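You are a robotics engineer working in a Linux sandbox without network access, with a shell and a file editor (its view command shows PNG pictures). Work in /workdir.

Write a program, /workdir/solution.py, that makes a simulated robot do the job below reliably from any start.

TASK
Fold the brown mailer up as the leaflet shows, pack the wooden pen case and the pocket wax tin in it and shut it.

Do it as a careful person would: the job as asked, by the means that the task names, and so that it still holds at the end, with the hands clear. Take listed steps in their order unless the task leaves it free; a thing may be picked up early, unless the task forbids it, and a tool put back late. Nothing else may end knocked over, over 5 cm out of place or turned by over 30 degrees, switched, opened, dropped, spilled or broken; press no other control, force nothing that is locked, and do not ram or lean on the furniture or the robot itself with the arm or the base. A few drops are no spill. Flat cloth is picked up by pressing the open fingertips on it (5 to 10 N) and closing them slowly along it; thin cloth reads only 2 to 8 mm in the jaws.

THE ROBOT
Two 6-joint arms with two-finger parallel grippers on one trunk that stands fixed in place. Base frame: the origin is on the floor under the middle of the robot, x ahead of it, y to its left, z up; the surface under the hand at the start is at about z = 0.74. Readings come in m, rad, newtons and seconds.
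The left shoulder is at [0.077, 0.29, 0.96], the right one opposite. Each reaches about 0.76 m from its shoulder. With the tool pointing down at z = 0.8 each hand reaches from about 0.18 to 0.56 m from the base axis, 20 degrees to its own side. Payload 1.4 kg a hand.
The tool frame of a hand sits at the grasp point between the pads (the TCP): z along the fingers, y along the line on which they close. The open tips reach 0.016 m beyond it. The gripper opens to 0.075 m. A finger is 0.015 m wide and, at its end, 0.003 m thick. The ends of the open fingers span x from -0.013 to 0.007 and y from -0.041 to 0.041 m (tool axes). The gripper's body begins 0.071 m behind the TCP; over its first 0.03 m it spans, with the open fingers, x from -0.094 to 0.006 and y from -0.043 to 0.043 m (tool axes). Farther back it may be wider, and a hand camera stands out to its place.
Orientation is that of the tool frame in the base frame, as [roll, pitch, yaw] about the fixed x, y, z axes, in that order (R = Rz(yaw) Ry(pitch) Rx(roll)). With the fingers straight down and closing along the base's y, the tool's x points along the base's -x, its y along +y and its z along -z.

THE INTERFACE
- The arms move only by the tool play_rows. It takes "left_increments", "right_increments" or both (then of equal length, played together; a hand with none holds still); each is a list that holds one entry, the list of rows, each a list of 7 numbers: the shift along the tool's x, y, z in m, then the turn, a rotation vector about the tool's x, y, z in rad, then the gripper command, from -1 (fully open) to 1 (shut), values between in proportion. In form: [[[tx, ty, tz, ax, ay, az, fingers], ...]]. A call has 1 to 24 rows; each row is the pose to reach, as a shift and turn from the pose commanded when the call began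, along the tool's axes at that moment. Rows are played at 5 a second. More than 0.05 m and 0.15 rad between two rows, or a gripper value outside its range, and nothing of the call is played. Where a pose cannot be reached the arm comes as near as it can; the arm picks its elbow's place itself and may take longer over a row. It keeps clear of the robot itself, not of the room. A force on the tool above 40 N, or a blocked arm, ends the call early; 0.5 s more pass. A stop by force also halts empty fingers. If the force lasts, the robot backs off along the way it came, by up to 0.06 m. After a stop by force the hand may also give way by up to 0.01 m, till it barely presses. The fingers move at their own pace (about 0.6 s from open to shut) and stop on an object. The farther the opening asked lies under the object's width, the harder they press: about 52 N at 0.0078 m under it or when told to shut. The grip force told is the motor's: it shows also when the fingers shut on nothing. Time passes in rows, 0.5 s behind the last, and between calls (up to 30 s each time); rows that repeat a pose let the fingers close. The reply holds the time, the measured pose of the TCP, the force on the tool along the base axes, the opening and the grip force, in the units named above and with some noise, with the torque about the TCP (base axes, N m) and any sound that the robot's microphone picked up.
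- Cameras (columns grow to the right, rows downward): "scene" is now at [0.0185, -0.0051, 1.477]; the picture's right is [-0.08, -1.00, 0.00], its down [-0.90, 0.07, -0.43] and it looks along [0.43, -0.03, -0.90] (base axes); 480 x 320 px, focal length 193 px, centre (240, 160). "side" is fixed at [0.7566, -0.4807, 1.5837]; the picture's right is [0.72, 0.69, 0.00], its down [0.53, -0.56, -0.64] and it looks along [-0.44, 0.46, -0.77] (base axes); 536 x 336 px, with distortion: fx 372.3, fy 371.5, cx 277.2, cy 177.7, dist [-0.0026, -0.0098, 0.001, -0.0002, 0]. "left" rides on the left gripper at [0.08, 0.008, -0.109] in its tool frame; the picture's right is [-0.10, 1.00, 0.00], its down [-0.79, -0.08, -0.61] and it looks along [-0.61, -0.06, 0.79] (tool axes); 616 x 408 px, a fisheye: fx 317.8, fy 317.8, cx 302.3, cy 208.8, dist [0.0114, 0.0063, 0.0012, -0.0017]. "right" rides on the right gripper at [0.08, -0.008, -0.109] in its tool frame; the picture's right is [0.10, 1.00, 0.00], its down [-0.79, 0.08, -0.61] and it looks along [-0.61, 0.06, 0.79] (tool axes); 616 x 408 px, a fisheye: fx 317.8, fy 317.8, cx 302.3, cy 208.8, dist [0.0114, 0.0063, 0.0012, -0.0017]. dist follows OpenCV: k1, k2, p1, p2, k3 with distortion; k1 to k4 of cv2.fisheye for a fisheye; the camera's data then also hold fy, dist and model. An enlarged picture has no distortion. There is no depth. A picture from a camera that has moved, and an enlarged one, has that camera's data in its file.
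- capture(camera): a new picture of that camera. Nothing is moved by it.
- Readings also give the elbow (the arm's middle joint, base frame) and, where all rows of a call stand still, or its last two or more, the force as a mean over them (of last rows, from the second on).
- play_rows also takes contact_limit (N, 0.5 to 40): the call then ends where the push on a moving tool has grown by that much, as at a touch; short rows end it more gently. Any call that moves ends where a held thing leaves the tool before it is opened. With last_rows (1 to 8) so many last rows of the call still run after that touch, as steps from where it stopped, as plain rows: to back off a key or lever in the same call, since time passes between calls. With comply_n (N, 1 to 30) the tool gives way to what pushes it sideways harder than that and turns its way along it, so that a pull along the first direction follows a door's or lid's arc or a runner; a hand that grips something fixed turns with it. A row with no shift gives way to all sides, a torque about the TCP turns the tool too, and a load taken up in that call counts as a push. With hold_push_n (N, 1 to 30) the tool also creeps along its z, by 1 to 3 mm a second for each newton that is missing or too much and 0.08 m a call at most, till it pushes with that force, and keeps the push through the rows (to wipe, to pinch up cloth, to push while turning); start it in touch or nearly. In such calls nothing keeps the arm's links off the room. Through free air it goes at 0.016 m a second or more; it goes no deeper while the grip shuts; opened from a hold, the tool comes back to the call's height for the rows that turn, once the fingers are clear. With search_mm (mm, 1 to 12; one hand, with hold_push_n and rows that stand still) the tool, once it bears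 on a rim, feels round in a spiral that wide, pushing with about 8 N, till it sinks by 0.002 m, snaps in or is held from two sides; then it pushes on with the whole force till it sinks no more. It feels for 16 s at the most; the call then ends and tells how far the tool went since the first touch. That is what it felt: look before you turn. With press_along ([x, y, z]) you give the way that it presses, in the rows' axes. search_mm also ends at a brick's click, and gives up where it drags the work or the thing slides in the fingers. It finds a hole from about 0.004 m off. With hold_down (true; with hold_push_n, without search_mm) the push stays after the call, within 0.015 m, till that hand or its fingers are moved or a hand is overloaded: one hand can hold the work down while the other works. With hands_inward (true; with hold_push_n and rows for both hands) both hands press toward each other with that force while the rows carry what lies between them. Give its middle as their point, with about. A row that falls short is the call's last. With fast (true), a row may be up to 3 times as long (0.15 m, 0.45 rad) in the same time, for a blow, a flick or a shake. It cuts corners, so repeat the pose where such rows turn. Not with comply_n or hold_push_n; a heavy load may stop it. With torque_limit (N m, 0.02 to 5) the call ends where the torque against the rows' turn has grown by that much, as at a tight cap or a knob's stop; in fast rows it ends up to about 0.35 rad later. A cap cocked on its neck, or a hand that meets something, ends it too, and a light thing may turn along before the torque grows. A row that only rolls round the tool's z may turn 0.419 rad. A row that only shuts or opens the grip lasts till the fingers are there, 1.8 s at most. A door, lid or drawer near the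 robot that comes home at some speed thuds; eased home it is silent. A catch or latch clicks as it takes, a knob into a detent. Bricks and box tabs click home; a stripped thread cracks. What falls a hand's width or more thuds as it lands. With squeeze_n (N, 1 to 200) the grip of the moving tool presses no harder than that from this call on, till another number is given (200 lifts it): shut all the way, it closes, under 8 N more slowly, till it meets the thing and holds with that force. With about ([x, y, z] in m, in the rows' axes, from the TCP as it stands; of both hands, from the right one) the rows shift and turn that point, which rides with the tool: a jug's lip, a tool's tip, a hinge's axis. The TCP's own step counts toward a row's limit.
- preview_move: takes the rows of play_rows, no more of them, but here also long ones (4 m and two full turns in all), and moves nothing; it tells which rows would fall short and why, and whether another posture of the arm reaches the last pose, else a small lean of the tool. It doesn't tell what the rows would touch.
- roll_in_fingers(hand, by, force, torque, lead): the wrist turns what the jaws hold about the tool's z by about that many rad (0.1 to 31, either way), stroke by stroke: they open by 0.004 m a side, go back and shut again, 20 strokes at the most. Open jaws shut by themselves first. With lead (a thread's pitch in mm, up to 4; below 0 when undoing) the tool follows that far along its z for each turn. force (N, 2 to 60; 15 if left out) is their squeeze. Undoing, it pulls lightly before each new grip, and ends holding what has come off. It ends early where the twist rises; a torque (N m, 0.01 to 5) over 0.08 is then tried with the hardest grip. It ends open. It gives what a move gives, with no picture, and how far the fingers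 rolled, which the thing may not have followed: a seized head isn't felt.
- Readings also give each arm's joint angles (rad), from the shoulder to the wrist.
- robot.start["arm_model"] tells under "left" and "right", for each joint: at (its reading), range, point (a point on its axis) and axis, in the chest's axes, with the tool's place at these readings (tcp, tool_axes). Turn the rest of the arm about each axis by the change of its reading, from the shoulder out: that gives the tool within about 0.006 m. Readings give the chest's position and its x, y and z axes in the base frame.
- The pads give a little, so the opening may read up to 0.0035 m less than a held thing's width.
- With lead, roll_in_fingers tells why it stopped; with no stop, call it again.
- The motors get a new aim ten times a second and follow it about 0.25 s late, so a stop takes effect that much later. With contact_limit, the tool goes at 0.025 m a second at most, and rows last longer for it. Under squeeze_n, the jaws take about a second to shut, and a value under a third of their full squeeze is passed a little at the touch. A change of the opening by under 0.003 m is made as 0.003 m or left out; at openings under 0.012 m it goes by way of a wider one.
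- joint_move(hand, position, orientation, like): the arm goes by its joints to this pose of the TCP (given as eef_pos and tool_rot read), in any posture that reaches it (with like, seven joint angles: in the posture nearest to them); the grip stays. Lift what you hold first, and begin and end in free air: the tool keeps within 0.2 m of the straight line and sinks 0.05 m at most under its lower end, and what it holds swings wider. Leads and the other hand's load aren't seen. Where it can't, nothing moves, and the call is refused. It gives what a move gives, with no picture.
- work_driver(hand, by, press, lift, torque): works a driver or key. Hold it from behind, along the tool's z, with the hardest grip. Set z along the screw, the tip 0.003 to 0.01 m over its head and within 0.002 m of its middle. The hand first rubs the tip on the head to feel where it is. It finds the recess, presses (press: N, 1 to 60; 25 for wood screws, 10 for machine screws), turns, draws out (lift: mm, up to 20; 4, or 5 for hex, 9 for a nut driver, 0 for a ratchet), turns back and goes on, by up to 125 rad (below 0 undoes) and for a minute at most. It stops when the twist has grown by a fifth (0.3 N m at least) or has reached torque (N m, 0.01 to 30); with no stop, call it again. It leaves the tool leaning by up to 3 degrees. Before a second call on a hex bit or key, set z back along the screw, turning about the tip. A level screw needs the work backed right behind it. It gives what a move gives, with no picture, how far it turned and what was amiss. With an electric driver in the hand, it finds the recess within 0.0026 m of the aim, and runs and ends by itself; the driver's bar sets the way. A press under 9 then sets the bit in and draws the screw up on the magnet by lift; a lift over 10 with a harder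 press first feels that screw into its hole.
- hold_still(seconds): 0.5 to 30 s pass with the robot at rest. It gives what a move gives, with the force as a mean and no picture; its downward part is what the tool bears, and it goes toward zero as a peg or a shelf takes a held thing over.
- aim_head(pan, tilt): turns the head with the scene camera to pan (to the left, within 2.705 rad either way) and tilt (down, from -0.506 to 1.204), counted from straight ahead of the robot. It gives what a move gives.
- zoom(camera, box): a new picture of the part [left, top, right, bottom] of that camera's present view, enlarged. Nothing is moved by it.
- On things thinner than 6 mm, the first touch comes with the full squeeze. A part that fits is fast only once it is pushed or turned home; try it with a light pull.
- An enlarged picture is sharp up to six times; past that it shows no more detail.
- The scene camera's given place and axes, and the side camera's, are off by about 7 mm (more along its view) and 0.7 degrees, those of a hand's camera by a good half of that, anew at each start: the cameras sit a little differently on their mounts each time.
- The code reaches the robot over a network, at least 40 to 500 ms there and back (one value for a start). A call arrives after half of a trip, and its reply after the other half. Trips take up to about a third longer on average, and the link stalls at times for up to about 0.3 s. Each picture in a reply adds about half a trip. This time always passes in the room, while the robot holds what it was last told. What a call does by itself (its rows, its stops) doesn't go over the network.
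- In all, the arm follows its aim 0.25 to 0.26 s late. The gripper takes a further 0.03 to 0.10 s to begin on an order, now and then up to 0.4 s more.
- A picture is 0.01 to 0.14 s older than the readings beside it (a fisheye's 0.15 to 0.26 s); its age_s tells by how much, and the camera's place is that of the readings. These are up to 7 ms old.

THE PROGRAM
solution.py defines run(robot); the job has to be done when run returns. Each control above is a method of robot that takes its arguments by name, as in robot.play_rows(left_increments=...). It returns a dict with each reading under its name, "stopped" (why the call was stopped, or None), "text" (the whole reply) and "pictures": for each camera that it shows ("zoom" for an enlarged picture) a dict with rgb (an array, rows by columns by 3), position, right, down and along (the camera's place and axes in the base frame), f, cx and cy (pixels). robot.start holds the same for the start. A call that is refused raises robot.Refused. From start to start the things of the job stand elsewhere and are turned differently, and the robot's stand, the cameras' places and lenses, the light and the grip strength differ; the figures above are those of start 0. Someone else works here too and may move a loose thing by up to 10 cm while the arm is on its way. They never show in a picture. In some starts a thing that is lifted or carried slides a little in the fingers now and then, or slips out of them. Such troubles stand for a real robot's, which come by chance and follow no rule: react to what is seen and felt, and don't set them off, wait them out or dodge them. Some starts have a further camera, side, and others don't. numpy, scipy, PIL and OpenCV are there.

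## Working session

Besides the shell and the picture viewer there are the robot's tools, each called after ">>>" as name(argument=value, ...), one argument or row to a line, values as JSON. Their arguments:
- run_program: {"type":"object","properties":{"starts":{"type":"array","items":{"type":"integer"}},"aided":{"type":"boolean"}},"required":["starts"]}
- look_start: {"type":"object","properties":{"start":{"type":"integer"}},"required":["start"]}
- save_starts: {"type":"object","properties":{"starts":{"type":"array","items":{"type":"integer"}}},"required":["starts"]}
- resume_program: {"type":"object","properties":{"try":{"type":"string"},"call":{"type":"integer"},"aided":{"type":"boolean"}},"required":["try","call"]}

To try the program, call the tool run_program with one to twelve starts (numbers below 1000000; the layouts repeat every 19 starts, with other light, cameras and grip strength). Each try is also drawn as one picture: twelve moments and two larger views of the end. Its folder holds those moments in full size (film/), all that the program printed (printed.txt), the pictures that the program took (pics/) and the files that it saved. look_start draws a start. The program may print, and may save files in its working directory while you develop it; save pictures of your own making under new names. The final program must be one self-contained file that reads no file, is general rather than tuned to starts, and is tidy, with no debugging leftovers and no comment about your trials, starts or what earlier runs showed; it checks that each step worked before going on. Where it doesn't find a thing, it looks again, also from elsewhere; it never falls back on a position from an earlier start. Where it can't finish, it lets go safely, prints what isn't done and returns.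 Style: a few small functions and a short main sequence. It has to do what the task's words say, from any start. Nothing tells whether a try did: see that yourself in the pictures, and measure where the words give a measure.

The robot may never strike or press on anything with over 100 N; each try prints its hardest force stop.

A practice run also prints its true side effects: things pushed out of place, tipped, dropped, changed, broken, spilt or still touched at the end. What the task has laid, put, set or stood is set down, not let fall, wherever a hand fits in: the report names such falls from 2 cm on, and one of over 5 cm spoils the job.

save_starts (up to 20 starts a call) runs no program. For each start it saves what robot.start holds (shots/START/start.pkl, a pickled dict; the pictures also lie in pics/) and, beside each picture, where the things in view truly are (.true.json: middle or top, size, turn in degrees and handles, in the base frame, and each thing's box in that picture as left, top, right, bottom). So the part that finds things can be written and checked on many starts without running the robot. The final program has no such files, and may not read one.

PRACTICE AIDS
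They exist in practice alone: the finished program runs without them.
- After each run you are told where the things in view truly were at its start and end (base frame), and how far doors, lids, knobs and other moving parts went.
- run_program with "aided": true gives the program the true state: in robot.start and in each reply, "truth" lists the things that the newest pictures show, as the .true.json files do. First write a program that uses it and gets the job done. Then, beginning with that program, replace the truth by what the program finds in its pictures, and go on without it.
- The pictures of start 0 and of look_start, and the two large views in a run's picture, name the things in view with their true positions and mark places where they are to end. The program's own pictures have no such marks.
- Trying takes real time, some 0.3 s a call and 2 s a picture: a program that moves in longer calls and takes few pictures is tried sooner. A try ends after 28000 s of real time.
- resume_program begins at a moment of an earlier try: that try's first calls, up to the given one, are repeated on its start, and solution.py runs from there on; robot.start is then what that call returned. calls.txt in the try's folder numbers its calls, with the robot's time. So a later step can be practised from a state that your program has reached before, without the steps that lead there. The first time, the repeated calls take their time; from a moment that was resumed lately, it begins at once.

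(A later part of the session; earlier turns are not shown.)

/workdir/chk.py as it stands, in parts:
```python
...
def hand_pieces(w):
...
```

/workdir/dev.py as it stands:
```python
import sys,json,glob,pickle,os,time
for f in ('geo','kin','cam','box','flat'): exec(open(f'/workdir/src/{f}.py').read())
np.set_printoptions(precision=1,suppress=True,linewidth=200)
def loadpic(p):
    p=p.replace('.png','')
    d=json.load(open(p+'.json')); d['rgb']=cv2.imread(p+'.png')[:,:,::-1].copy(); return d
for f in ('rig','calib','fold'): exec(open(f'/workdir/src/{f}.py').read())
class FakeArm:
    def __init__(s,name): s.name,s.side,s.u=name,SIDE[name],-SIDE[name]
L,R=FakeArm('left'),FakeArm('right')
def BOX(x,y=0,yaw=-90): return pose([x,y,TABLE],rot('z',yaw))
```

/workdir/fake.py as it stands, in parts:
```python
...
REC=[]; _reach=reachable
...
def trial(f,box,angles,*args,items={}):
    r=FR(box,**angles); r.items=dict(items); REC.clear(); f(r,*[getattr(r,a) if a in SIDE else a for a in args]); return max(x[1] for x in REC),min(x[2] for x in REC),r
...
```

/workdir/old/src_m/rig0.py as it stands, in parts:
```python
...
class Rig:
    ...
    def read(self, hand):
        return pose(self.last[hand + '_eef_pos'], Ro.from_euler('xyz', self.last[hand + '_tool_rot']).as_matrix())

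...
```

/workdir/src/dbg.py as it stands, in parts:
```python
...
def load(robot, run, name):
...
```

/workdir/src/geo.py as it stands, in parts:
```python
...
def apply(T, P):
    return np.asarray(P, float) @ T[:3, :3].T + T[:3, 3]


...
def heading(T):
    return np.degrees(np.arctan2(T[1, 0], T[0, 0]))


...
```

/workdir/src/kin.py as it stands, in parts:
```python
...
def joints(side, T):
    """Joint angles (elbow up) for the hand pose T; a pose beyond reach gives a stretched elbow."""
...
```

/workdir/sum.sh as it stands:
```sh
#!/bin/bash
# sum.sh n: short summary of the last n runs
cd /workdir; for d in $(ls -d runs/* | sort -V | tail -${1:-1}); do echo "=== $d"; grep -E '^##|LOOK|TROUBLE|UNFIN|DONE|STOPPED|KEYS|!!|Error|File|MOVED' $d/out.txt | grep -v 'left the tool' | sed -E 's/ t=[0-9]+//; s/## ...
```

>>> run_program(
  starts=[0,2,5,9],
  aided=true,
)

```text
start 0: the program ran to its end; ended at 609 s after 358 calls; force stops 4, the hardest at 182 N; side effects: none; picture: runs/063_start0/film.png
truly, at the start (base frame, m): brown mailer middle [0.368, -0.059, 0.741], turned 118.0 degrees; wooden pen case middle [0.342, -0.305, 0.749], turned 48.0 degrees; brown mailer inside top [0.365, -0.061, 0.743], turned 118.0 degrees; pocket wax tin middle [0.373, 0.333, 0.749], turned -54.0 degrees; brown mailer right inner wall middle [0.274, 0.116, 0.741], turned to 0.0 degrees (shut 90.0, open 0.0); brown mailer right wall top middle [0.289, 0.087, 0.741], turned to 0.0 degrees (shut 90.0, open 0.0); brown mailer back wall middle [0.291, -0.101, 0.741], turned to -0.0 degrees (shut 90.0, open 0.0); brown mailer right outer wall middle [0.306, 0.057, 0.741], turned to -0.0 degrees (shut 90.0, open 0.0); brown mailer right front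 ear middle [0.386, 0.091, 0.741], turned to -0.0 degrees (shut 90.0, open 0.0); brown mailer left back ear middle [0.351, -0.208, 0.741], turned to 0.0 degrees (shut 90.0, open 0.0); brown mailer lid middle [0.215, -0.142, 0.741], turned to -0.0 degrees (shut 90.0, open 0.0); brown mailer left lid wing middle [0.268, -0.241, 0.741], turned to 0.0 degrees (shut 90.0, open 0.0); brown mailer right back ear middle [0.233, 0.008, 0.741], turned to 0.0 degrees (shut 90.0, open 0.0); brown mailer left outer wall middle [0.431, -0.174, 0.741], turned to -0.0 degrees (shut 90.0, open 0.0); brown mailer left wall top middle [0.447, -0.204, 0.741], turned to 0.0 degrees (shut 90.0, open 0.0); brown mailer right lid wing middle [0.161, -0.044, 0.741], turned to 0.0 degrees (shut 90.0, open 0.0)
truly, at the end (base frame, m): brown mailer middle [0.399, 0.003, 0.741], turned -92.0 degrees; wooden pen case middle [0.425, -0.441, 0.749], turned -2.0 degrees; brown mailer inside top [0.403, 0.002, 0.743], turned -92.0 degrees; pocket wax tin middle [0.433, 0.435, 0.749], turned -3.0 degrees; brown mailer left inner wall middle [0.406, 0.201, 0.742], turned to -0.1 degrees (shut 90.0, open 0.0); brown mailer right inner wall middle [0.392, -0.196, 0.742], turned to 0.1 degrees (shut 90.0, open 0.0); brown mailer left wall top middle [0.404, 0.168, 0.742], turned to -0.0 degrees (shut 90.0, open 0.0); brown mailer right wall top middle [0.394, -0.163, 0.742], turned to -0.1 degrees (shut 90.0, open 0.0); brown mailer right front ear middle [0.328, -0.118, 0.769], turned to -5.0 degrees (shut 90.0, open 0.0); brown mailer left front ear middle [0.362, 0.103, 0.776], turned to 85.3 degrees (shut 90.0, open 0.0); brown mailer left outer wall middle [0.403, 0.134, 0.742], turned to 0.1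 degrees (shut 90.0, open 0.0); brown mailer right outer wall middle [0.395, -0.129, 0.742], turned to 0.5 degrees (shut 90.0, open 0.0); brown mailer left back ear middle [0.448, 0.101, 0.778], turned to 84.4 degrees (shut 90.0, open 0.0); brown mailer left lid wing middle [0.517, 0.111, 0.844], turned to -1.3 degrees (shut 90.0, open 0.0); brown mailer right lid wing middle [0.509, -0.113, 0.844], turned to 0.1 degrees (shut 90.0, open 0.0); brown mailer right back ear middle [0.441, -0.096, 0.778], turned to 89.9 degrees (shut 90.0, open 0.0)
truly, parts that move: brown mailer right inner wall turns from 90 (shut) to 0 (open) degrees: 0 at the start, 0 to 0.1 on the way, 0.1 at the end; brown mailer right wall top turns from 90 (shut) to 0 (open) degrees: 0 at the start, -0.1 to 0 on the way, -0.1 at the end; brown mailer back wall turns from 90 (shut) to 0 (open) degrees: -0 at the start, -0 to 143.8 on the way, 66.6 at the end; brown mailer right outer wall turns from 90 (shut) to 0 (open) degrees: -0 at the start, -0 to 1.3 on the way, 0.5 at the end; brown mailer right front ear turns from 90 (shut) to 0 (open) degrees: -0 at the start, -17.1 to 0.1 on the way, -5 at the end; brown mailer left back ear turns from 90 (shut) to 0 (open) degrees: 0 at the start, -20.4 to 146.3 on the way, 84.4 at the end; brown mailer lid turns from 90 (shut) to 0 (open) degrees: -0 at the start, -25.6 to 8.4 on the way, -10.6 at the end; brown mailer left lid wing turns from 90 (shut) to 0 (open) degrees: 0 at the start, -7.2 to 0.2 on the way, -1.3 at the end

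start 2: the program ran to its end; ended at 507 s after 287 calls; force stops 4, the hardest at 160 N; side effects: none; picture: runs/063_start2/film.png
truly, at the start (base frame, m): brown mailer middle [0.32, -0.012, 0.741], turned -112.0 degrees; wooden pen case middle [0.464, -0.359, 0.749], turned -121.0 degrees; brown mailer inside top [0.323, -0.013, 0.743], turned -112.0 degrees; pocket wax tin middle [0.36, 0.274, 0.749], turned -146.0 degrees; brown mailer right back ear middle [0.353, -0.158, 0.741], turned to 0.0 degrees (shut 90.0, open 0.0); brown mailer right lid wing middle [0.439, -0.182, 0.741], turned to 0.0 degrees (shut 90.0, open 0.0); brown mailer right outer wall middle [0.27, -0.134, 0.741], turned to -0.0 degrees (shut 90.0, open 0.0); brown mailer right wall top middle [0.257, -0.165, 0.741], turned to 0.0 degrees (shut 90.0, open 0.0); brown mailer right inner wall middle [0.245, -0.196, 0.741], turned to 0.0 degrees (shut 90.0, open 0.0); brown mailer back wall middle [0.401, -0.045, 0.741], turned to -0.0 degrees (shut 90.0, open 0.0); brown mailer lid middle [0.481, -0.078, 0.741], turned to -0.0 degrees (shut 90.0, open 0.0); brown mailer front wall middle [0.239, 0.021, 0.741], turned to 0.0 degrees (shut 90.0, open 0.0); brown mailer left front ear middle [0.286, 0.135, 0.741], turned to -0.0 degrees (shut 90.0, open 0.0); brown mailer right front ear middle [0.193, -0.093, 0.741], turned to -0.0 degrees (shut 90.0, open 0.0); brown mailer left outer wall middle [0.37, 0.11, 0.741], turned to -0.0 degrees (shut 90.0, open 0.0); brown mailer left wall top middle [0.382, 0.141, 0.741], turned to 0.0 degrees (shut 90.0, open 0.0)
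truly, at the end (base frame, m): brown mailer middle [0.394, -0.002, 0.741], turned -91.0 degrees; wooden pen case middle [0.43, -0.446, 0.749], turned -179.0 degrees; brown mailer inside top [0.398, -0.002, 0.743], turned -91.0 degrees; pocket wax tin middle [0.439, 0.431, 0.749], turned 147.0 degrees; brown mailer left inner wall middle [0.397, 0.197, 0.742], turned to 0.0 degrees (shut 90.0, open 0.0); brown mailer right inner wall middle [0.391, -0.2, 0.742], turned to -0.1 degrees (shut 90.0, open 0.0); brown mailer left wall top middle [0.396, 0.164, 0.742], turned to 0.0 degrees (shut 90.0, open 0.0); brown mailer left front ear middle [0.332, 0.122, 0.77], turned to -6.4 degrees (shut 90.0, open 0.0); brown mailer right wall top middle [0.392, -0.167, 0.742], turned to -0.1 degrees (shut 90.0, open 0.0); brown mailer right front ear middle [0.329, -0.124, 0.77], turned to -6.3 degrees (shut 90.0, open 0.0); brown mailer left outer wall middle [0.396, 0.13, 0.742], turned to 0.3 degrees (shut 90.0, open 0.0); brown mailer right outer wall middle [0.392, -0.133, 0.742], turned to 0.1 degrees (shut 90.0, open 0.0); brown mailer left lid wing middle [0.507, 0.109, 0.846], turned to -1.3 degrees (shut 90.0, open 0.0); brown mailer left back ear middle [0.441, 0.097, 0.778], turned to 86.7 degrees (shut 90.0, open 0.0); brown mailer right lid wing middle [0.503, -0.115, 0.846], turned to 1.0 degrees (shut 90.0, open 0.0); brown mailer right back ear middle [0.465, -0.125, 0.767], turned to -8.2 degrees (shut 90.0, open 0.0)
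truly, parts that move: brown mailer right back ear turns from 90 (shut) to 0 (open) degrees: 0 at the start, -22.3 to 0 on the way, -8.2 at the end; brown mailer right lid wing turns from 90 (shut) to 0 (open) degrees: 0 at the start, 0 to 1 on the way, 1 at the end; brown mailer right outer wall turns from 90 (shut) to 0 (open) degrees: -0 at the start, -0.1 to 0.3 on the way, 0.1 at the end; brown mailer right wall top turns from 90 (shut) to 0 (open) degrees: 0 at the start, -0.1 to 0 on the way, -0.1 at the end; brown mailer right inner wall turns from 90 (shut) to 0 (open) degrees: 0 at the start, -0.1 to 0 on the way, -0.1 at the end; brown mailer back wall turns from 90 (shut) to 0 (open) degrees: -0 at the start, -0.1 to 144.2 on the way, 66.8 at the end; brown mailer lid turns from 90 (shut) to 0 (open) degrees: -0 at the start, -23.7 to 11.9 on the way, -7.9 at the end; brown mailer front wall turns from 90 (shut) to 0 (open) degrees: 0 at the start, 0 to 142.9 on the way, 83.8 at the end

start 5: the program ran to its end; ended at 465 s after 274 calls; force stops 0; side effects: none; picture: runs/063_start5/film.png
truly, at the start (base frame, m): brown mailer middle [0.304, 0.071, 0.741], turned -81.0 degrees; wooden pen case middle [0.396, -0.252, 0.749], turned 43.0 degrees; brown mailer inside top [0.308, 0.071, 0.743], turned -81.0 degrees; pocket wax tin middle [0.427, 0.306, 0.749], turned -113.0 degrees; brown mailer right wall top middle [0.33, -0.092, 0.741], turned to 0.0 degrees (shut 90.0, open 0.0); brown mailer right inner wall middle [0.335, -0.125, 0.741], turned to 0.0 degrees (shut 90.0, open 0.0); brown mailer right outer wall middle [0.325, -0.059, 0.741], turned to -0.0 degrees (shut 90.0, open 0.0); brown mailer right front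 ear middle [0.238, -0.064, 0.741], turned to -0.0 degrees (shut 90.0, open 0.0); brown mailer right back ear middle [0.409, -0.037, 0.741], turned to 0.0 degrees (shut 90.0, open 0.0); brown mailer left wall top middle [0.278, 0.234, 0.741], turned to 0.0 degrees (shut 90.0, open 0.0); brown mailer left outer wall middle [0.283, 0.201, 0.741], turned to -0.0 degrees (shut 90.0, open 0.0); brown mailer left inner wall middle [0.272, 0.267, 0.741], turned to 0.0 degrees (shut 90.0, open 0.0); brown mailer left back ear middle [0.37, 0.206, 0.741], turned to 0.0 degrees (shut 90.0, open 0.0); brown mailer left front ear middle [0.199, 0.178, 0.741], turned to -0.0 degrees (shut 90.0, open 0.0); brown mailer left lid wing middle [0.459, 0.209, 0.741], turned to 0.0 degrees (shut 90.0, open 0.0); brown mailer front wall middle [0.217, 0.057, 0.741], turned to 0.0 degrees (shut 90.0, open 0.0)
truly, at the end (base frame, m): brown mailer middle [0.257, -0.212, 0.742], turned -20.0 degrees; wooden pen case middle [0.433, -0.433, 0.749], turned 0.0 degrees; brown mailer inside top [0.258, -0.208, 0.743], turned -20.0 degrees; pocket wax tin middle [0.423, 0.44, 0.749], turned -168.0 degrees; brown mailer right front ear middle [0.344, -0.33, 0.759], turned to -4.1 degrees (shut 90.0, open 0.0); brown mailer front wall middle [0.229, -0.287, 0.761], turned to 41.0 degrees (shut 90.0, open 0.0); brown mailer right outer wall middle [0.38, -0.257, 0.742], turned to 0.0 degrees (shut 90.0, open 0.0); brown mailer right wall top middle [0.412, -0.268, 0.742], turned to 0.2 degrees (shut 90.0, open 0.0); brown mailer right inner wall middle [0.443, -0.28, 0.742], turned to 0.1 degrees (shut 90.0, open 0.0); brown mailer right lid wing middle [0.4, -0.146, 0.846], turned to -1.4 degrees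 (shut 90.0, open 0.0); brown mailer right back ear middle [0.396, -0.186, 0.767], turned to -7.9 degrees (shut 90.0, open 0.0); brown mailer lid middle [0.294, -0.108, 0.846], turned to -10.3 degrees (shut 90.0, open 0.0); brown mailer left front ear middle [0.114, -0.246, 0.759], turned to -5.3 degrees (shut 90.0, open 0.0); brown mailer back wall middle [0.28, -0.147, 0.77], turned to 68.2 degrees (shut 90.0, open 0.0); brown mailer tuck flap middle [0.307, -0.075, 0.919], turned to 20.0 degrees (shut 90.0, open 0.0); brown mailer left outer wall middle [0.133, -0.167, 0.741], turned to -0.3 degrees (shut 90.0, open 0.0)
truly, parts that move: brown mailer right wall top turns from 90 (shut) to 0 (open) degrees: 0 at the start, -0.7 to 0.8 on the way, 0.2 at the end; brown mailer right inner wall turns from 90 (shut) to 0 (open) degrees: 0 at the start, 0 to 0.6 on the way, 0.1 at the end; brown mailer right outer wall turns from 90 (shut) to 0 (open) degrees: -0 at the start, -0 to 2.6 on the way, 0 at the end; brown mailer right front ear turns from 90 (shut) to 0 (open) degrees: -0 at the start, -18.6 to -0 on the way, -4.1 at the end; brown mailer right back ear turns from 90 (shut) to 0 (open) degrees: 0 at the start, -26.7 to 1.2 on the way, -7.9 at the end; brown mailer left wall top turns from 90 (shut) to 0 (open) degrees: 0 at the start, -1.2 to 0 on the way, -1.1 at the end; brown mailer left outer wall turns from 90 (shut) to 0 (open) degrees: -0 at the start, -2.3 to 0.4 on the way, -0.3 at the end; brown mailer left inner wall turns from 90 (shut) to 0 (open) degrees: 0 at the start, -1.3 to 0 on the way, -1.3 at the end

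start 9: the program ran to its end; ended at 586 s after 281 calls; force stops 1, the hardest at 40 N; side effects: none; picture: runs/063_start9/film.png
truly, at the start (base frame, m): brown mailer middle [0.466, 0.034, 0.741], turned -60.0 degrees; wooden pen case middle [0.515, -0.293, 0.749], turned 63.0 degrees; brown mailer inside top [0.47, 0.036, 0.743], turned -60.0 degrees; pocket wax tin middle [0.484, 0.287, 0.749], turned -41.0 degrees; brown mailer front wall middle [0.39, -0.01, 0.741], turned to 0.0 degrees (shut 90.0, open 0.0); brown mailer right front ear middle [0.452, -0.116, 0.741], turned to -0.0 degrees (shut 90.0, open 0.0); brown mailer left front ear middle [0.33, 0.097, 0.741], turned to -0.0 degrees (shut 90.0, open 0.0); brown mailer right outer wall middle [0.532, -0.08, 0.741], turned to -0.0 degrees (shut 90.0, open 0.0); brown mailer right wall top middle [0.549, -0.11, 0.741], turned to 0.0 degrees (shut 90.0, open 0.0); brown mailer right inner wall middle [0.565, -0.139, 0.741], turned to 0.0 degrees (shut 90.0, open 0.0); brown mailer left outer wall middle [0.401, 0.148, 0.741], turned to -0.0 degrees (shut 90.0, open 0.0); brown mailer left wall top middle [0.384, 0.177, 0.741], turned to 0.0 degrees (shut 90.0, open 0.0); brown mailer back wall middle [0.543, 0.078, 0.741], turned to -0.0 degrees (shut 90.0, open 0.0); brown mailer right back ear middle [0.603, -0.03, 0.741], turned to 0.0 degrees (shut 90.0, open 0.0); brown mailer left inner wall middle [0.367, 0.206, 0.741], turned to 0.0 degrees (shut 90.0, open 0.0); brown mailer left back ear middle [0.48, 0.183, 0.741], turned to 0.0 degrees (shut 90.0, open 0.0)
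truly, at the end (base frame, m): brown mailer middle [0.398, 0.051, 0.741], turned -6.0 degrees; wooden pen case middle [0.42, -0.434, 0.749], turned 1.0 degrees; brown mailer inside top [0.398, 0.055, 0.743], turned -6.0 degrees; pocket wax tin middle [0.416, 0.443, 0.749], turned -46.0 degrees; brown mailer left lid wing middle [0.295, 0.144, 0.856], turned to 1.2 degrees (shut 90.0, open 0.0); brown mailer tuck flap middle [0.408, 0.148, 0.936], turned to 19.2 degrees (shut 90.0, open 0.0); brown mailer lid middle [0.406, 0.132, 0.855], turned to -10.6 degrees (shut 90.0, open 0.0); brown mailer left back ear middle [0.283, 0.128, 0.77], turned to -8.7 degrees (shut 90.0, open 0.0); brown mailer back wall middle [0.404, 0.112, 0.772], turned to 83.1 degrees (shut 90.0, open 0.0); brown mailer right lid wing middle [0.518, 0.122, 0.856], turned to -0.7 degrees (shut 90.0, open 0.0); brown mailer left wall top middle [0.233, 0.068, 0.742], turned to -0.7 degrees (shut 90.0, open 0.0); brown mailer left outer wall middle [0.267, 0.065, 0.742], turned to 0.2 degrees (shut 90.0, open 0.0); brown mailer left inner wall middle [0.2, 0.071, 0.741], turned to -0.6 degrees (shut 90.0, open 0.0); brown mailer right back ear middle [0.526, 0.105, 0.77], turned to -11.8 degrees (shut 90.0, open 0.0); brown mailer left front ear middle [0.269, -0.007, 0.768], turned to -4.0 degrees (shut 90.0, open 0.0); brown mailer front wall middle [0.391, -0.018, 0.769], turned to 66.6 degrees (shut 90.0, open 0.0)
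truly, parts that move: brown mailer front wall turns from 90 (shut) to 0 (open) degrees: 0 at the start, 0 to 143.8 on the way, 66.6 at the end; brown mailer right front ear turns from 90 (shut) to 0 (open) degrees: -0 at the start, -20.3 to -0 on the way, -4.1 at the end; brown mailer left front ear turns from 90 (shut) to 0 (open) degrees: -0 at the start, -20.3 to 0.1 on the way, -4 at the end; brown mailer right outer wall turns from 90 (shut) to 0 (open) degrees: -0 at the start, -0 to 0.8 on the way, 0 at the end; brown mailer right wall top turns from 90 (shut) to 0 (open) degrees: 0 at the start, 0 to 0.9 on the way, 0.4 at the end; brown mailer right inner wall turns from 90 (shut) to 0 (open) degrees: 0 at the start, 0 to 0.6 on the way, 0.4 at the end; brown mailer left outer wall turns from 90 (shut) to 0 (open) degrees: -0 at the start, -0 to 0.8 on the way, 0.2 at the end; brown mailer left wall top turns from 90 (shut) to 0 (open) degrees: 0 at the start, -0.7 to 0.1 on the way, -0.7 at the end
```

```bash
cd /workdir; ./sum.sh 4
```

```text
=== runs/063_start0
 ->box+0,+0,+0 setting the pen case aside @40 ->box+0,+0,+0 ->box+0,+0,+0 setting the tin aside @69 ->box+0,+0,+0 moving @93 ->box-40,+14,-17 moving @101 ->box-12,+18,-12 moving @109 ->box-5,+12,-9 moving @117 ->box-4,+10,-7 moving @125 ->box-5,+9,-6 lifting the tuck @133 ->box-1,+7,-1 moving @150 ->box-4,+13,-5 lifting the tuck @158 ->box+0,-1,-1 lifting the front wall @175 ->box-1,-3,+1 front wall @193 ->box+0,+0,-0 back wall @216 ->box+1,-1,-1 moving @246 ->front~84 box-1,+3,+1 moving @257 ->front~84 box-7,-1,-1 left ears @268 ->box+0,+0,+0 right ears @296 311 KEYS {'stops so far': '1, the hardest at 168 N'} 311 STOPPED stopped in row 18 (right hand): the force on the tool passed its limit at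 168 N (the readings are from after the stop); the commanded pose is now the measured one TROUBLE stopped in row 18 (right hand): the force on the tool passed its limit at 168 N (the readings are from after the stop); the commanded pose is now the measured one ->box+0,+0,+0 right ears @318 324 STOPPED stopped in row 18 (right hand): the force on the tool passed its limit at 131 N (the readings are from after the stop); the commanded pose is now the measured one TROUBLE stopped in row 18 (right hand): the force on the tool passed its limit at 131 N (the readings are from after the stop); the commanded pose is now the measured one ->box+0,+0,+0 right ears @331 337 STOPPED stopped in row 18 (right hand): the force on the tool passed its limit at 158 N (the readings are from after the stop); the commanded pose is now the measured one TROUBLE stopped in row 18 (right hand): the force on the tool passed its limit at 158 N (the readings are from after the stop); the commanded pose is now the measured one ->box+0,+0,+0 right ears @344 351 STOPPED stopped in row 18 (right hand): the force on the tool passed its limit at 182 N (the readings are from after the stop); the commanded pose is now the measured one TROUBLE stopped in row 18 (right hand): the force on the tool passed its limit at 182 N (the readings are from after the stop); the commanded pose is now the measured one ->box+0,+0,+0 UNFINISHED the right ears 

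=== runs/063_start2
 ->box-0,+0,-0 setting the pen case aside @42 ->box+0,+0,-0 ->box+0,+0,-0 setting the tin aside @71 ->box+0,+0,-0 moving @92 ->box+8,+8,+11 moving @100 ->box+2,+3,+3 lifting the tuck @108 ->box-1,+1,-0 lifting the front wall @126 ->box+4,-6,+1 front wall @143 ->box+0,+0,-0 back wall @165 ->box-0,-1,-1 moving @192 ->box+5,-73,-69 moving @200 ->front~84 box-2,+2,+0 moving @210 ->front~84 box-4,+2,+0 left ears @221 239 KEYS {'stops so far': '1, the hardest at 52 N'} 239 STOPPED stopped in row 2 (left hand): the force on the tool passed its limit at 52 N (the readings are from after the stop); the commanded pose is now the measured one TROUBLE stopped in row 2 (left hand): the force on the tool passed its limit at 52 N (the readings are from after the stop); the commanded pose is now the measured one ->box+0,+0,+0 left ears @246 253 STOPPED stopped in row 18 (left hand): the force on the tool passed its limit at 93 N (the readings are from after the stop); the commanded pose is now the measured one TROUBLE stopped in row 18 (left hand): the force on the tool passed its limit at 93 N (the readings are from after the stop); the commanded pose is now the measured one ->box+0,+0,+0 left ears @260 267 STOPPED stopped in row 18 (left hand): the force on the tool passed its limit at 90 N (the readings are from after the stop); the commanded pose is now the measured one TROUBLE stopped in row 18 (left hand): the force on the tool passed its limit at 90 N (the readings are from after the stop); the commanded pose is now the measured one ->box+0,+0,+0 left ears @274 280 STOPPED stopped in row 18 (left hand): the force on the tool passed its limit at 160 N (the readings are from after the stop); the commanded pose is now the measured one TROUBLE stopped in row 18 (left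 hand): the force on the tool passed its limit at 160 N (the readings are from after the stop); the commanded pose is now the measured one ->box+0,+0,+0 UNFINISHED the left ears 

=== runs/063_start5
 ->box+0,+0,+0 setting the pen case aside @42 ->box+0,+0,+0 ->box+0,+0,+0 setting the tin aside @69 ->box+0,+0,+0 moving @93 ->box-14,+24,-16 moving @101 ->box-8,+13,-10 moving @109 ->box-3,+2,-5 lifting the tuck @117 ->box+1,+3,+0 lifting the front wall @135 ->box-1,+3,-1 front wall @153 ->box-2,+1,+1 back wall @176 ->box+0,+0,+0 moving @204 ->box-8,-65,+68 moving @212 215 !! left hand out of reach, approached as far as the arm can: row 1 (row 1: the arm would meet the robot's body; short by 0.008 m and 0.035 rad) TROUBLE a pose was out of reach 217 !! left hand out of reach, approached as far as the arm can: row 2 (row 2: the arm would meet the robot's body; short by 0.004 m and 0.0 rad) ->rfe=-4 front=66 back=85 lbe~-6 lfe=-4 box-3,+13,-2 moving @222 225 KEYS {'stops so far': 1} 225 STOPPED stopped in row 20 (left hand): the arm was blocked; the commanded pose is now the measured one TROUBLE stopped in row 20 (left hand): the arm was blocked; the commanded pose is now the measured one ->ro~2 front=59 back=80 lbe~-11 lw=2 box-3,-10,-3 moving @232 ->rfe=-4 front=56 back~70 lbe~-11 lfe=-7 box+2,-76,+43 moving @240 243 !! left hand out of reach, approached as far as the arm can: row 1 (row 1: the arm would meet the robot's body; short by 0.009 m and 0.035 rad) TROUBLE a pose was out of reach 245 !! left hand out of reach, approached as far as the arm can: row 1 (row 1: the arm would meet the robot's body; short by 0.015 m and 0.017 rad) ->ro=0 front=42 box-6,-20,-9 moving @250 251 KEYS {'the left forearm leant on something, up to 9 N': ''} ->box+56,-140,+43 moving @258 261 KEYS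 {'the left forearm leant on something, up to 4 N': ''} ->lw~1 box+149,-157,+53 moving @266 ->box+14,-114,+30 UNFINISHED moving the mailer into reach 

=== runs/063_start9
 ->box+0,+0,-0 setting the pen case aside @40 ->box+0,+0,-0 ->box+0,+0,-0 setting the tin aside @65 ->box+0,+0,-0 moving @90 ->box+18,+25,-16 moving @98 ->box+14,+16,-10 moving @106 ->box+8,+1,-4 lifting the tuck @114 ->box+1,+4,-0 lifting the front wall @132 ->box-3,-7,-0 lifting the front wall @150 ->box+0,-2,-0 front wall @167 ->box-4,+2,-0 back wall @187 ->box+0,+0,-0 moving @215 ->box-4,-34,+51 moving @223 224 KEYS {'the left forearm leant on something, up to 12 N': ''} 225 KEYS {'the left forearm leant on something, up to 5 N': ''} ->box+2,+4,+48 moving @231 ->box-12,+22,+47 moving @239 ->box-14,+16,+51 moving @247 ->box-14,+19,+50 moving @255 258 KEYS {'stops so far': '1, the hardest at 40 N'} 258 STOPPED stopped in row 3 (right hand): the force on the tool passed its limit at 40 N (the readings are from after the stop); the commanded pose is now the measured one TROUBLE stopped in row 3 (right hand): the force on the tool passed its limit at 40 N (the readings are from after the stop); the commanded pose is now the measured one ->box-8,+19,+7 moving @265 ->back=83 box-13,+21,+46 moving @273 ->box-15,+26,+47 UNFINISHED moving the mailer into reach 
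```

```bash
cd /workdir && cat > seg.sh <<'E'
#!/bin/bash
# seg.sh RUN from to: lines of out.txt between two stage calls
cd /workdir; awk -v a=$2 -v b=${3:-99999} '/^##/{c=$(NF-1)+0; on=(c>=a && c<b)} on' runs/$1/out.txt | sed -E 's/ \(the readings.*//; s/; the commanded.*//; s/stopped in //; s/the force on the tool passed its limit at//' | grep -v 'stops so far' | grep -v '^TROUBLE row' | cut -c1-150
E
chmod +x seg.sh; sed -i "s/| grep -v 'left the tool' |/| grep -v 'left the tool' | grep -v 'stops so far' | grep -v 'TROUBLE stopped' | sed -E 's\/ \\\\(the readings.*\/\/; s\/; the commanded.*\/\/; s\/stopped in \/\/; s\/the force on the tool passed its limit at\/\/; s\/approached as far.*: row [0-9]+ \/\/; s\/->box.[0-2],.[0-2],.[01]\$\/\/' |/" sum.sh; cat sum.sh; ./seg.sh 063_start0 193 331; ./seg.sh 063_start2 143 260
```

```text
#!/bin/bash
# sum.sh n: short summary of the last n runs
cd /workdir; for d in $(ls -d runs/* | sort -V | tail -${1:-1}); do echo "=== $d"; grep -E '^##|LOOK|TROUBLE|UNFIN|DONE|STOPPED|KEYS|!!|Error|File|MOVED' $d/out.txt | grep -v 'left the tool' | grep -v 'stops so far' | grep -v 'TROUBLE stopped' | sed -E 's/ \(the readings.*//; s/; the commanded.*//; s/stopped in //; s/the force on the tool passed its limit at//; s/approached as far.*: row [0-9]+ //; s/->box.[0-2],.[0-2],.[01]$//' | sed -E 's/ t=[0-9]+//; s/## (the )?//; s/ call / @/; s/^[0-9]+ LOOK */ ->/; s/[0-9]+ !! heard: //' | tr '\n' ' ' | sed 's/  */ /g' | cut -c1-2600; echo; done
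## the front wall call 193 t=289
199 hold r -30,38,2 e 0,3,-2 F 3,2,23 w0 g40  box+0,+0,-0
204 under l -60,-99,4 e 0,1,-2 F -6,-4,-4 w0 g40  box+0,+0,-0
206 bend 9 141 l -59,-23,29 e 1,-2,-1 F 0,-6,10 w0 g40 front=139 rfe=-8 lfe=-8 box+0,+0,-0
207 bend 13 145 l -59,-22,27 e 2,0,-4 F 0,-7,13 w0 g40 front=143 rfe=-16 lfe=-16 box+0,+0,-0
209 dwell l -59,-23,30 e 1,-1,-1 F 2,-3,4 w0 g40 front=141 box+0,+0,-0
210 out l -59,-89,38 e 1,-2,1 F 5,2,2 w0 g40 front=83 rfe=-5 lfe=-5 box+0,+0,-0
216 LOOK  box+0,+0,-0
## the back wall call 216 t=336
222 hold l -77,-14,-1 e -2,-2,-5 F 0,1,21 w0 g40 front=72 box+0,+0,-0
226 under r -14,263,4 e 1,1,-2 F -2,4,-4 w0 g40  box+0,+0,-0
227 lifted r -11,10,136 e 4,-3,-1 F 6,5,1 w0 g40 back=106 lid=8 tuck=22 box+0,-1,-1
229 under r -14,97,23 e 1,0,-1 F 2,2,2 w0 g40 back=48 lid=1 box+0,-1,-1
231 bend 9 134 r -9,30,30 e 7,8,0 F 4,12,14 w0 g40 back=135 lid=-10 lw=-7 box+0,-1,-1
232 bend 26 142 r -7,27,26 e 8,5,-5 F -1,14,24 w0 g40 back=140 lbe=-10 lid=-20 rbe=-10 box+0,-1,-1
233 bend 26 144 r -7,26,25 e 8,4,-6 F -2,14,24 w0 g40 back=143 lbe=-17 lid=-24 rbe=-17 box+0,-1,-1
234 bend 26 144 r -7,26,25 e 8,4,-6 F -2,14,23 w0 g40  box+0,-1,-1
235 bend 26 144 r -7,26,24 e 8,4,-6 F -2,12,23 w0 g40 lbe=-19 rbe=-19 box+0,-1,-1
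236 bend 26 145 r -7,25,24 e 8,4,-6 F -2,14,22 w0 g40 lid=-26 box+0,-1,-1
238 dwell r -9,26,27 e 7,4,-3 F 1,9,9 w0 g40 lid=-24 box+0,-1,-1
239 out r -17,88,37 e -1,1,0 F -1,0,2 w0 g40 back=82 lbe=-8 lid=-11 lw=-1 rbe=-8 box+0,-1,-1
246 LOOK  box+1,-1,-1
## moving call 246 t=395
249 gripped l 30,-55,35 e 0,3,0 F -1,0,5 w2 g31 back=78 front=89 box-0,+4,+1
251 carried l 27,54,36 e -2,0,1 F -1,0,6 w2 g32  box-37,+43,+73
257 LOOK front~84 box-1,+3,+1
## moving call 257 t=416
260 gripped l -23,-56,32 e 7,2,-3 F 0,0,3 w2 g32 back=76 front=90 box+0,+2,-1
262 carried l 4,-54,35 e -2,-1,0 F -2,-7,1 w2 g31  box+5,+8,+22 tilt1
268 LOOK front~84 box-7,-1,-1
## the left ears call 268 t=437
274 hold r 41,-4,4 e 0,-4,-2 F 2,0,23 w0 g40  box+0,+0,+0
278 at ear l -143,67,15 e -4,2,0 F 0,4,-4 w0 g37 lbe=10 box+0,+0,+0
279 in l -66,38,30 e -3,-3,-3 F -2,-3,0 w0 g37 back=70 lbe=145 box+0,+0,+0
281 out l -130,37,29 e 0,0,0 F 1,-4,2 w0 g37 lbe=84 box+0,+0,+0
287 at ear l -137,-64,13 e 2,-1,-2 F 1,-5,3 w0 g37 lfe=0 box+0,+0,+0
288 in l -60,-34,30 e 3,3,0 F 0,-4,1 w0 g37 front=79 lfe=147 box+0,+0,+0
290 out l -128,-33,28 e 1,0,2 F 3,2,-3 w0 g37 front=75 lfe=85 box+0,+0,+0
296 LOOK  box+0,+0,+0
## the right ears call 296 t=496
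302 hold l -42,-1,3 e 0,-1,-3 F -1,2,20 w0 g36  box+0,+0,+0
306 at ear r 141,69,11 e 2,3,-3 F 1,4,-4 w0 g40 rbe=8 box+0,+0,+0
307 in r 63,45,36 e 0,1,1 F 2,-4,3 w0 g40 back=67 rbe=155 box+0,+0,+0
309 out r 130,41,32 e 0,1,0 F -1,-4,3 w0 g40 rbe=90 box+0,+0,+0
311 STOPPED row 18 (right hand):  168 N
318 LOOK  box+0,+0,+0
## the right ears call 318 t=541
323 hold l -42,0,3 e 0,0,-3 F 0,-2,21 w0 g37  box+0,+0,+0
324 STOPPED row 18 (right hand):  131 N
331 LOOK  box+0,+0,+0
## the front wall call 143 t=218
148 hold r -15,35,2 e 0,0,-2 F 1,1,23 w0 g41  box+0,+0,-0
153 under l -45,-103,3 e 1,-3,-3 F -4,-4,-4 w0 g41 front=15 box+0,+0,-0
155 bend 9 140 l -42,-24,29 e 5,-2,-1 F 2,-5,10 w0 g42 rfe=-9 front=139 lfe=-9 box+0,+0,-0
156 bend 14 145 l -42,-22,27 e 5,0,-4 F -1,-5,13 w0 g41 rfe=-16 front=143 lfe=-16 box+0,+0,-0
158 dwell l -43,-23,30 e 4,-1,0 F 2,-3,4 w0 g41  box+0,+0,-0
159 out l -49,-88,35 e -2,-1,-2 F 3,0,2 w0 g41 rfe=-6 front=84 lfe=-6 box+0,+0,-0
165 LOOK  box+0,+0,-0
## the back wall call 165 t=266
171 hold l -64,-23,-1 e -2,-11,-5 F 0,-1,24 w0 g41 front=67 box+0,+0,-0
175 under r 0,264,4 e 2,2,-2 F -3,4,-4 w0 g41  box+0,+0,-0
176 lifted r 3,11,135 e 4,-2,-1 F 4,4,1 w0 g41 back=102 lid=12 tuck=20 box-0,-1,-1
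178 under r 1,98,24 e 2,0,-1 F 4,2,2 w0 g41 back=45 lid=4 box-0,-1,-1
180 bend 9 136 r 6,25,33 e 8,3,2 F 6,11,12 w0 g41 back=135 lid=-11 lw=-2 box-0,-1,-1
181 bend 25 143 r 7,21,28 e 9,0,-2 F 0,12,23 w0 g41 rbe=-12 back=141 lid=-19 lbe=-12 lw=-6 box-0,-1,-1
182 bend 26 146 r 8,20,27 e 9,-2,-4 F -1,11,22 w0 g41 rbe=-20 back=144 lid=-24 lbe=-20 box-0,-1,-1
184 dwell r 6,21,30 e 7,-1,-1 F 0,8,8 w0 g41 lid=-22 box-0,-2,-1
185 out r 1,88,36 e 3,0,-1 F -1,-2,2 w0 g41 rbe=-8 back=82 lid=-9 tuck=15 lbe=-8 lw=-1 box-0,-2,-1
192 LOOK  box-0,-1,-1
## moving call 192 t=325
195 dragged l -26,-106,3 e -7,7,0 F 1,0,-2 w0 g41 back=79 front=73 box+48,-1,-19
195 dragged r 57,231,-1 e 163,-22,-4 F 13,-7,19 w0 g40  box+48,-1,-19
200 LOOK  box+5,-73,-69
## moving call 200 t=342
203 gripped l 30,-55,34 e 0,2,-1 F 0,-1,4 w2 g33 front=91 box-1,+2,+0
204 carried l -8,58,37 e -1,-1,2 F -1,0,3 w2 g33  box-70,+36,+81 tilt1
210 LOOK front~84 box-2,+2,+0
## moving call 210 t=363
213 gripped l -30,-54,34 e 0,4,-1 F 1,-1,4 w2 g33 back=76 front=90 box+1,+3,-2
215 carried l 4,-46,36 e -1,0,1 F -4,-4,0 w2 g33  box+5,+19,+24
221 LOOK front~84 box-4,+2,+0
## the left ears call 221 t=385
226 hold r 42,-1,4 e 1,-1,-2 F 0,-2,23 w0 g41  box+0,+0,+0
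230 at ear l -139,65,13 e 0,0,-1 F 0,4,-4 w0 g38 lbe=13 box+0,+0,+0
231 in l -65,43,34 e -2,2,1 F -3,-3,2 w0 g38 back=67 lbe=149 box+0,+0,+0
233 out l -130,39,30 e -1,2,0 F 1,-4,3 w0 g38 lbe=87 box+0,+0,+0
239 STOPPED row 2 (left hand):  52 N
246 LOOK  box+0,+0,+0
## the left ears call 246 t=434
252 hold r 42,-1,5 e 1,-1,-2 F 1,-1,24 w0 g41  box+0,+0,+0
253 STOPPED row 18 (left hand):  93 N
260 LOOK  box+0,+0,+0
```

```bash
cd /workdir && ./seg.sh 063_start5 153 222; ./seg.sh 063_start9 167 239
```

```text
## the front wall call 153 t=227
159 hold l 33,38,1 e 3,3,-3 F -3,1,24 w0 g43  box+0,+0,+0
164 under r 59,-102,1 e -2,-3,-5 F 5,-3,-5 w0 g43  box+0,+0,+0
166 bend 9 142 r 54,-21,30 e -7,1,-1 F 0,-4,9 w0 g44 rfe=-12 front=141 lfe=-12 box+1,+0,+0
167 bend 12 145 r 54,-19,28 e -7,2,-2 F 2,-5,12 w0 g43 rfe=-17 front=143 lfe=-17 box+1,+0,+0
169 dwell r 55,-20,31 e -6,1,1 F -1,-3,3 w0 g44  box+1,+0,+0
170 out r 63,-88,35 e 2,-1,-2 F 0,0,3 w0 g43 rfe=-7 front=84 lfe=-7 box+1,+0,+0
176 LOOK  box-2,+1,+1
## the back wall call 176 t=276
182 hold r 75,-24,-2 e -3,-12,-6 F -2,-2,24 w0 g43 front=67 box+0,+0,+0
187 under l 19,264,6 e 1,2,0 F 3,5,-3 w0 g43 tuck=19 box+0,+0,+0
188 lifted l 17,10,136 e -1,-2,-1 F -6,2,1 w0 g43 back=106 lid=8 box+0,+0,+0
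190 under l 15,98,23 e -3,0,-2 F -1,2,2 w0 g43 back=47 lid=1 box+0,+0,+0
192 bend 9 135 l 11,26,33 e -7,5,2 F -4,9,11 w0 g43 rbe=-3 rw=-7 back=136 lbe=-3 lid=-9 box+0,+0,+0
193 bend 26 144 l 9,22,27 e -9,1,-3 F 0,13,23 w0 g44 rbe=-14 back=143 lbe=-14 lid=-20 box+0,+0,+0
194 bend 26 146 l 9,21,26 e -9,-1,-4 F 0,12,21 w0 g43 rbe=-24 back=146 lbe=-24 lid=-25 box+0,+0,+0
196 dwell l 11,21,29 e -7,0,-2 F 0,8,9 w0 g43 lid=-24 box+0,+0,+0
197 out l 16,88,36 e -2,1,-1 F 0,0,2 w0 g43 rbe=-11 rw=-1 back=83 lbe=-11 lid=-10 box+0,+0,+0
204 LOOK  box+0,+0,+0
## moving call 204 t=335
207 dragged l -50,234,0 e -166,-14,-3 F -13,-6,18 w0 g44 front=69 back=78 box-34,+2,+18
207 dragged r 36,-109,3 e 7,10,0 F -1,1,0 w0 g43  box-34,+2,+18
212 LOOK  box-8,-65,+68
## moving call 212 t=352
215 !! left hand out of reach, approached as far as the arm can: row 1 (row 1: the arm would meet the robot's body; short by 0.008 m and 0.035 rad)
TROUBLE a pose was out of reach
217 !! left hand out of reach, approached as far as the arm can: row 2 (row 2: the arm would meet the robot's body; short by 0.004 m and 0.0 rad)
222 LOOK rfe=-4 front=66 back=85 lbe~-6 lfe=-4 box-3,+13,-2
## the front wall call 167 t=310
173 hold l -3,38,1 e 3,2,-3 F -2,2,22 w0 g39  box+0,+0,-0
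175 under r 22,-101,2 e -3,-1,-4 F 3,-2,-4 w0 g41 front=18 box+0,+0,-0
177 bend 9 142 r 18,-19,31 e -7,3,1 F -2,-4,10 w0 g41 front=142 rfe=-14 lfe=-14 box+1,+0,-1
178 bend 12 145 r 18,-18,29 e -7,4,-1 F 1,-5,12 w0 g41 front=144 rfe=-19 lfe=-19 box+1,+0,-1
180 dwell r 19,-19,33 e -6,3,2 F -5,-3,3 w0 g41 front=141 rfe=-16 lfe=-16 box+1,+0,-1
181 out r 27,-89,34 e 2,-2,-3 F -5,1,3 w0 g40 front=83 rfe=-6 lfe=-6 box+1,+0,-1
187 LOOK  box-4,+2,-0
## the back wall call 187 t=362
193 hold r 39,-22,-1 e -1,-10,-5 F 1,-3,25 w0 g41 front=69 box+0,+0,-0
198 under l -21,265,5 e -1,3,-1 F 3,4,-4 w0 g38 tuck=20 box+0,+0,-0
199 lifted l -21,11,138 e -1,-1,1 F -5,4,0 w0 g38 back=105 lid=8 box+0,+0,-0
201 under l -21,97,24 e -1,-1,-1 F -4,1,2 w0 g39 back=48 lid=1 box+0,+0,-0
203 bend 9 135 l -29,26,33 e -9,5,3 F -6,11,12 w0 g38 back=135 lid=-13 box+0,+0,-0
204 bend 26 144 l -31,22,27 e -11,0,-3 F 1,13,23 w0 g38 lbe=-15 back=143 rbe=-15 lid=-25 rw=-7 box+0,+0,-0
205 bend 26 147 l -31,20,26 e -11,-1,-5 F 1,13,22 w0 g38 lbe=-26 back=146 rbe=-26 lid=-30 box+0,+0,-0
207 dwell l -29,21,28 e -9,-1,-2 F -1,8,8 w0 g38 lid=-28 box+0,+0,-0
208 out l -21,88,36 e -1,1,-1 F 0,-1,3 w0 g38 lbe=-12 back=83 rbe=-12 lid=-12 tuck=14 rw=-1 box+0,+0,-0
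215 LOOK  box+0,+0,-0
## moving call 215 t=432
218 dragged l -59,231,-1 e -144,-21,-4 F -12,-4,21 w0 g38 back=80 box-33,+24,+2
218 dragged r -21,-91,1 e 7,5,-2 F -1,0,-1 w0 g40  box-33,+24,+2
223 LOOK  box-4,-34,+51
## moving call 223 t=451
224 KEYS {'the left forearm leant on something, up to 12 N': ''}
225 KEYS {'the left forearm leant on something, up to 5 N': ''}
226 dragged l -32,217,-1 e -158,4,-4 F -10,-5,20 w0 g38 front=67 rfe=-4 lfe=-4 lbe=-8 back=82 lid=-11 tuck=19 box+18,+29,-2
226 dragged r 28,-120,1 e 8,8,-2 F 0,1,-2 w0 g40  box+18,+29,-2
231 LOOK  box+2,+4,+48
## moving call 231 t=470
234 dragged l -71,214,-2 e -168,-6,-5 F -12,-4,20 w0 g38  box+10,+37,-2
234 dragged r 9,-129,1 e 6,8,-2 F -1,0,-2 w0 g41  box+10,+37,-2
239 LOOK  box-12,+22,+47
```

```bash
cd /workdir && cat > t7.py <<'E'
exec(open('/workdir/chk.py').read().split("def report")[0])
exec(open('/workdir/fake.py').read().split("if __name__")[0])
for run,n,a in (('063_start2',246,'left'),('063_start0',318,'right'),('062_start3',209,'left')):
    d,arms=pickle.load(open(f'runs/{run}/state_{n}.pkl','rb'))
    print(run,d['box'][:2,3],'%.0f'%heading(d['box']),'front %.0f'%d['angles']['front'],(d['box0']-d['truth0'])[:2,3])
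    _,_,r=trial(turn_ear,d['box'],d['angles'],a,'front')
    for i,(s,l,m,U) in enumerate(REC[:22]):
        if i<12: continue
        P={k:apply(U,v) for k,v in hand_pieces(0).items()}
        k=min(P,key=lambda k:np.maximum(P[k][:,0]-160,P[k][:,2]-890).min()); j=np.maximum(P[k][:,0]-160,P[k][:,2]-890).argmin()
        lo=min(P,key=lambda k:P[k][:,2].min()+1000*('tip' in k or 'mid' in k))
        print(i+1,'%.0f %.2f'%(l,m),U[:3,3].round(),joints(s,U).round(2).tolist(),k,P[k][j].round(),lo,P[lo][:,2].min().round())
E
python3 t7.py; ls runs/063_start2/film runs/063_start0/film; grep -n 'left' runs/063_start2/calls.txt | head -3; grep -E '^(29[0-9]|30[0-9]) ' runs/063_start2/calls.txt | head -3
```

```text
063_start2 [389.8   4. ] -90 front 84 [-4.   4.5]
13 0 0.23 [273. 180. 854.] [0.38, -0.56, 2.82, 0.22, 1.22, -0.84] cam [183. 319. 916.] cam 871.0
14 0 0.16 [273. 180. 831.] [0.38, -0.47, 2.89, 0.05, 1.22, -0.84] rail [181. 233. 900.] cam 848.0
15 0 0.10 [273. 180. 807.] [0.38, -0.34, 2.95, -0.14, 1.22, -0.84] rail [181. 233. 877.] cam 825.0
16 0 0.12 [287. 162. 781.] [0.45, -0.04, 2.94, -0.44, 1.26, -0.78] rail [195. 214. 851.] cam 799.0
17 0 0.17 [301. 143. 755.] [0.5, 0.23, 2.88, -0.66, 1.3, -0.74] wrist [190. 227. 923.] cam 773.0
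18 0 0.22 [314. 143. 755.] [0.47, 0.25, 2.84, -0.63, 1.28, -0.76] wrist [200. 213. 932.] cam 773.0
19 0 0.26 [326. 143. 755.] [0.45, 0.27, 2.79, -0.6, 1.26, -0.78] wrist [212. 213. 932.] cam 773.0
20 0 0.28 [330. 143. 757.] [0.44, 0.27, 2.78, -0.59, 1.25, -0.79] wrist [216. 213. 934.] cam 774.0
21 0 0.30 [336. 143. 759.] [0.43, 0.27, 2.75, -0.56, 1.25, -0.8] wrist [222. 213. 936.] cam 776.0
22 0 0.33 [342. 141. 761.] [0.43, 0.27, 2.73, -0.53, 1.25, -0.8] wrist [228. 212. 938.] cam 778.0
063_start0 [387.5   7.3] -91 front 75 [-10.4   3.7]
13 0 0.22 [ 266. -167.  853.] [0.49, -0.57, 2.84, 0.18, 1.29, -0.74] cam [ 182. -317.  876.] cam 870.0
14 0 0.15 [ 266. -167.  830.] [0.49, -0.48, 2.91, 0.02, 1.29, -0.74] rail [ 173. -218.  899.] cam 847.0
15 1 0.10 [ 266. -167.  806.] [0.49, -0.33, 2.95, -0.15, 1.29, -0.75] rail [ 174. -218.  877.] cam 826.0
16 0 0.11 [ 280. -149.  780.] [0.54, -0.03, 2.95, -0.48, 1.33, -0.7] rail [ 188. -200.  850.] cam 798.0
17 0 0.17 [ 295. -130.  754.] [0.58, 0.24, 2.88, -0.7, 1.36, -0.66] wrist [ 192. -227.  918.] cam 772.0
18 0 0.21 [ 307. -130.  754.] [0.55, 0.26, 2.84, -0.67, 1.33, -0.69] wrist [ 195. -213.  922.] cam 772.0
19 0 0.26 [ 320. -131.  754.] [0.52, 0.28, 2.8, -0.64, 1.31, -0.72] wrist [ 205. -199.  931.] cam 772.0
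20 0 0.27 [ 323. -131.  756.] [0.51, 0.28, 2.78, -0.62, 1.31, -0.72] wrist [ 208. -200.  933.] cam 774.0
21 0 0.29 [ 329. -130.  759.] [0.5, 0.27, 2.76, -0.59, 1.3, -0.73] wrist [ 214. -199.  936.] cam 777.0
22 0 0.32 [ 334. -129.  762.] [0.49, 0.26, 2.74, -0.55, 1.3, -0.74] wrist [ 219. -198.  939.] cam 780.0
062_start3 [395.4   1.5] -89 front 86 [-3.4 -7. ]
13 0 0.24 [277. 176. 854.] [0.4, -0.53, 2.81, 0.19, 1.24, -0.82] cam [186. 314. 916.] cam 871.0
14 0 0.17 [277. 176. 831.] [0.4, -0.44, 2.88, 0.03, 1.24, -0.82] rail [184. 228. 900.] cam 848.0
15 0 0.11 [277. 176. 807.] [0.4, -0.31, 2.94, -0.16, 1.24, -0.82] rail [184. 228. 877.] cam 825.0
16 0 0.13 [291. 158. 782.] [0.46, -0.02, 2.92, -0.45, 1.28, -0.76] rail [199. 209. 851.] cam 799.0
17 0 0.19 [306. 139. 756.] [0.51, 0.24, 2.86, -0.66, 1.31, -0.72] wrist [194. 223. 924.] cam 773.0
18 0 0.24 [318. 139. 756.] [0.48, 0.26, 2.82, -0.63, 1.29, -0.75] wrist [203. 209. 932.] cam 773.0
19 0 0.28 [331. 140. 756.] [0.46, 0.28, 2.77, -0.6, 1.27, -0.77] wrist [216. 209. 932.] cam 773.0
20 0 0.30 [335. 140. 757.] [0.45, 0.28, 2.76, -0.58, 1.27, -0.77] wrist [220. 209. 934.] cam 774.0
21 0 0.32 [341. 140. 759.] [0.44, 0.28, 2.73, -0.56, 1.26, -0.78] wrist [226. 209. 935.] cam 776.0
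22 0 0.35 [347. 138. 761.] [0.43, 0.29, 2.71, -0.53, 1.26, -0.79] wrist [232. 207. 937.] cam 778.0
runs/063_start0/film:
00_0s.png
01_31s.png
02_53s.png
03_86s.png
04_97s.png
05_138s.png
06_179s.png
07_255s.png
08_325s.png
09_452s.png
10_532s.png
11_609s.png

runs/063_start2/film:
00_0s.png
01_20s.png
02_45s.png
03_77s.png
04_98s.png
05_117s.png
06_145s.png
07_183s.png
08_230s.png
09_330s.png
10_411s.png
11_507s.png
```

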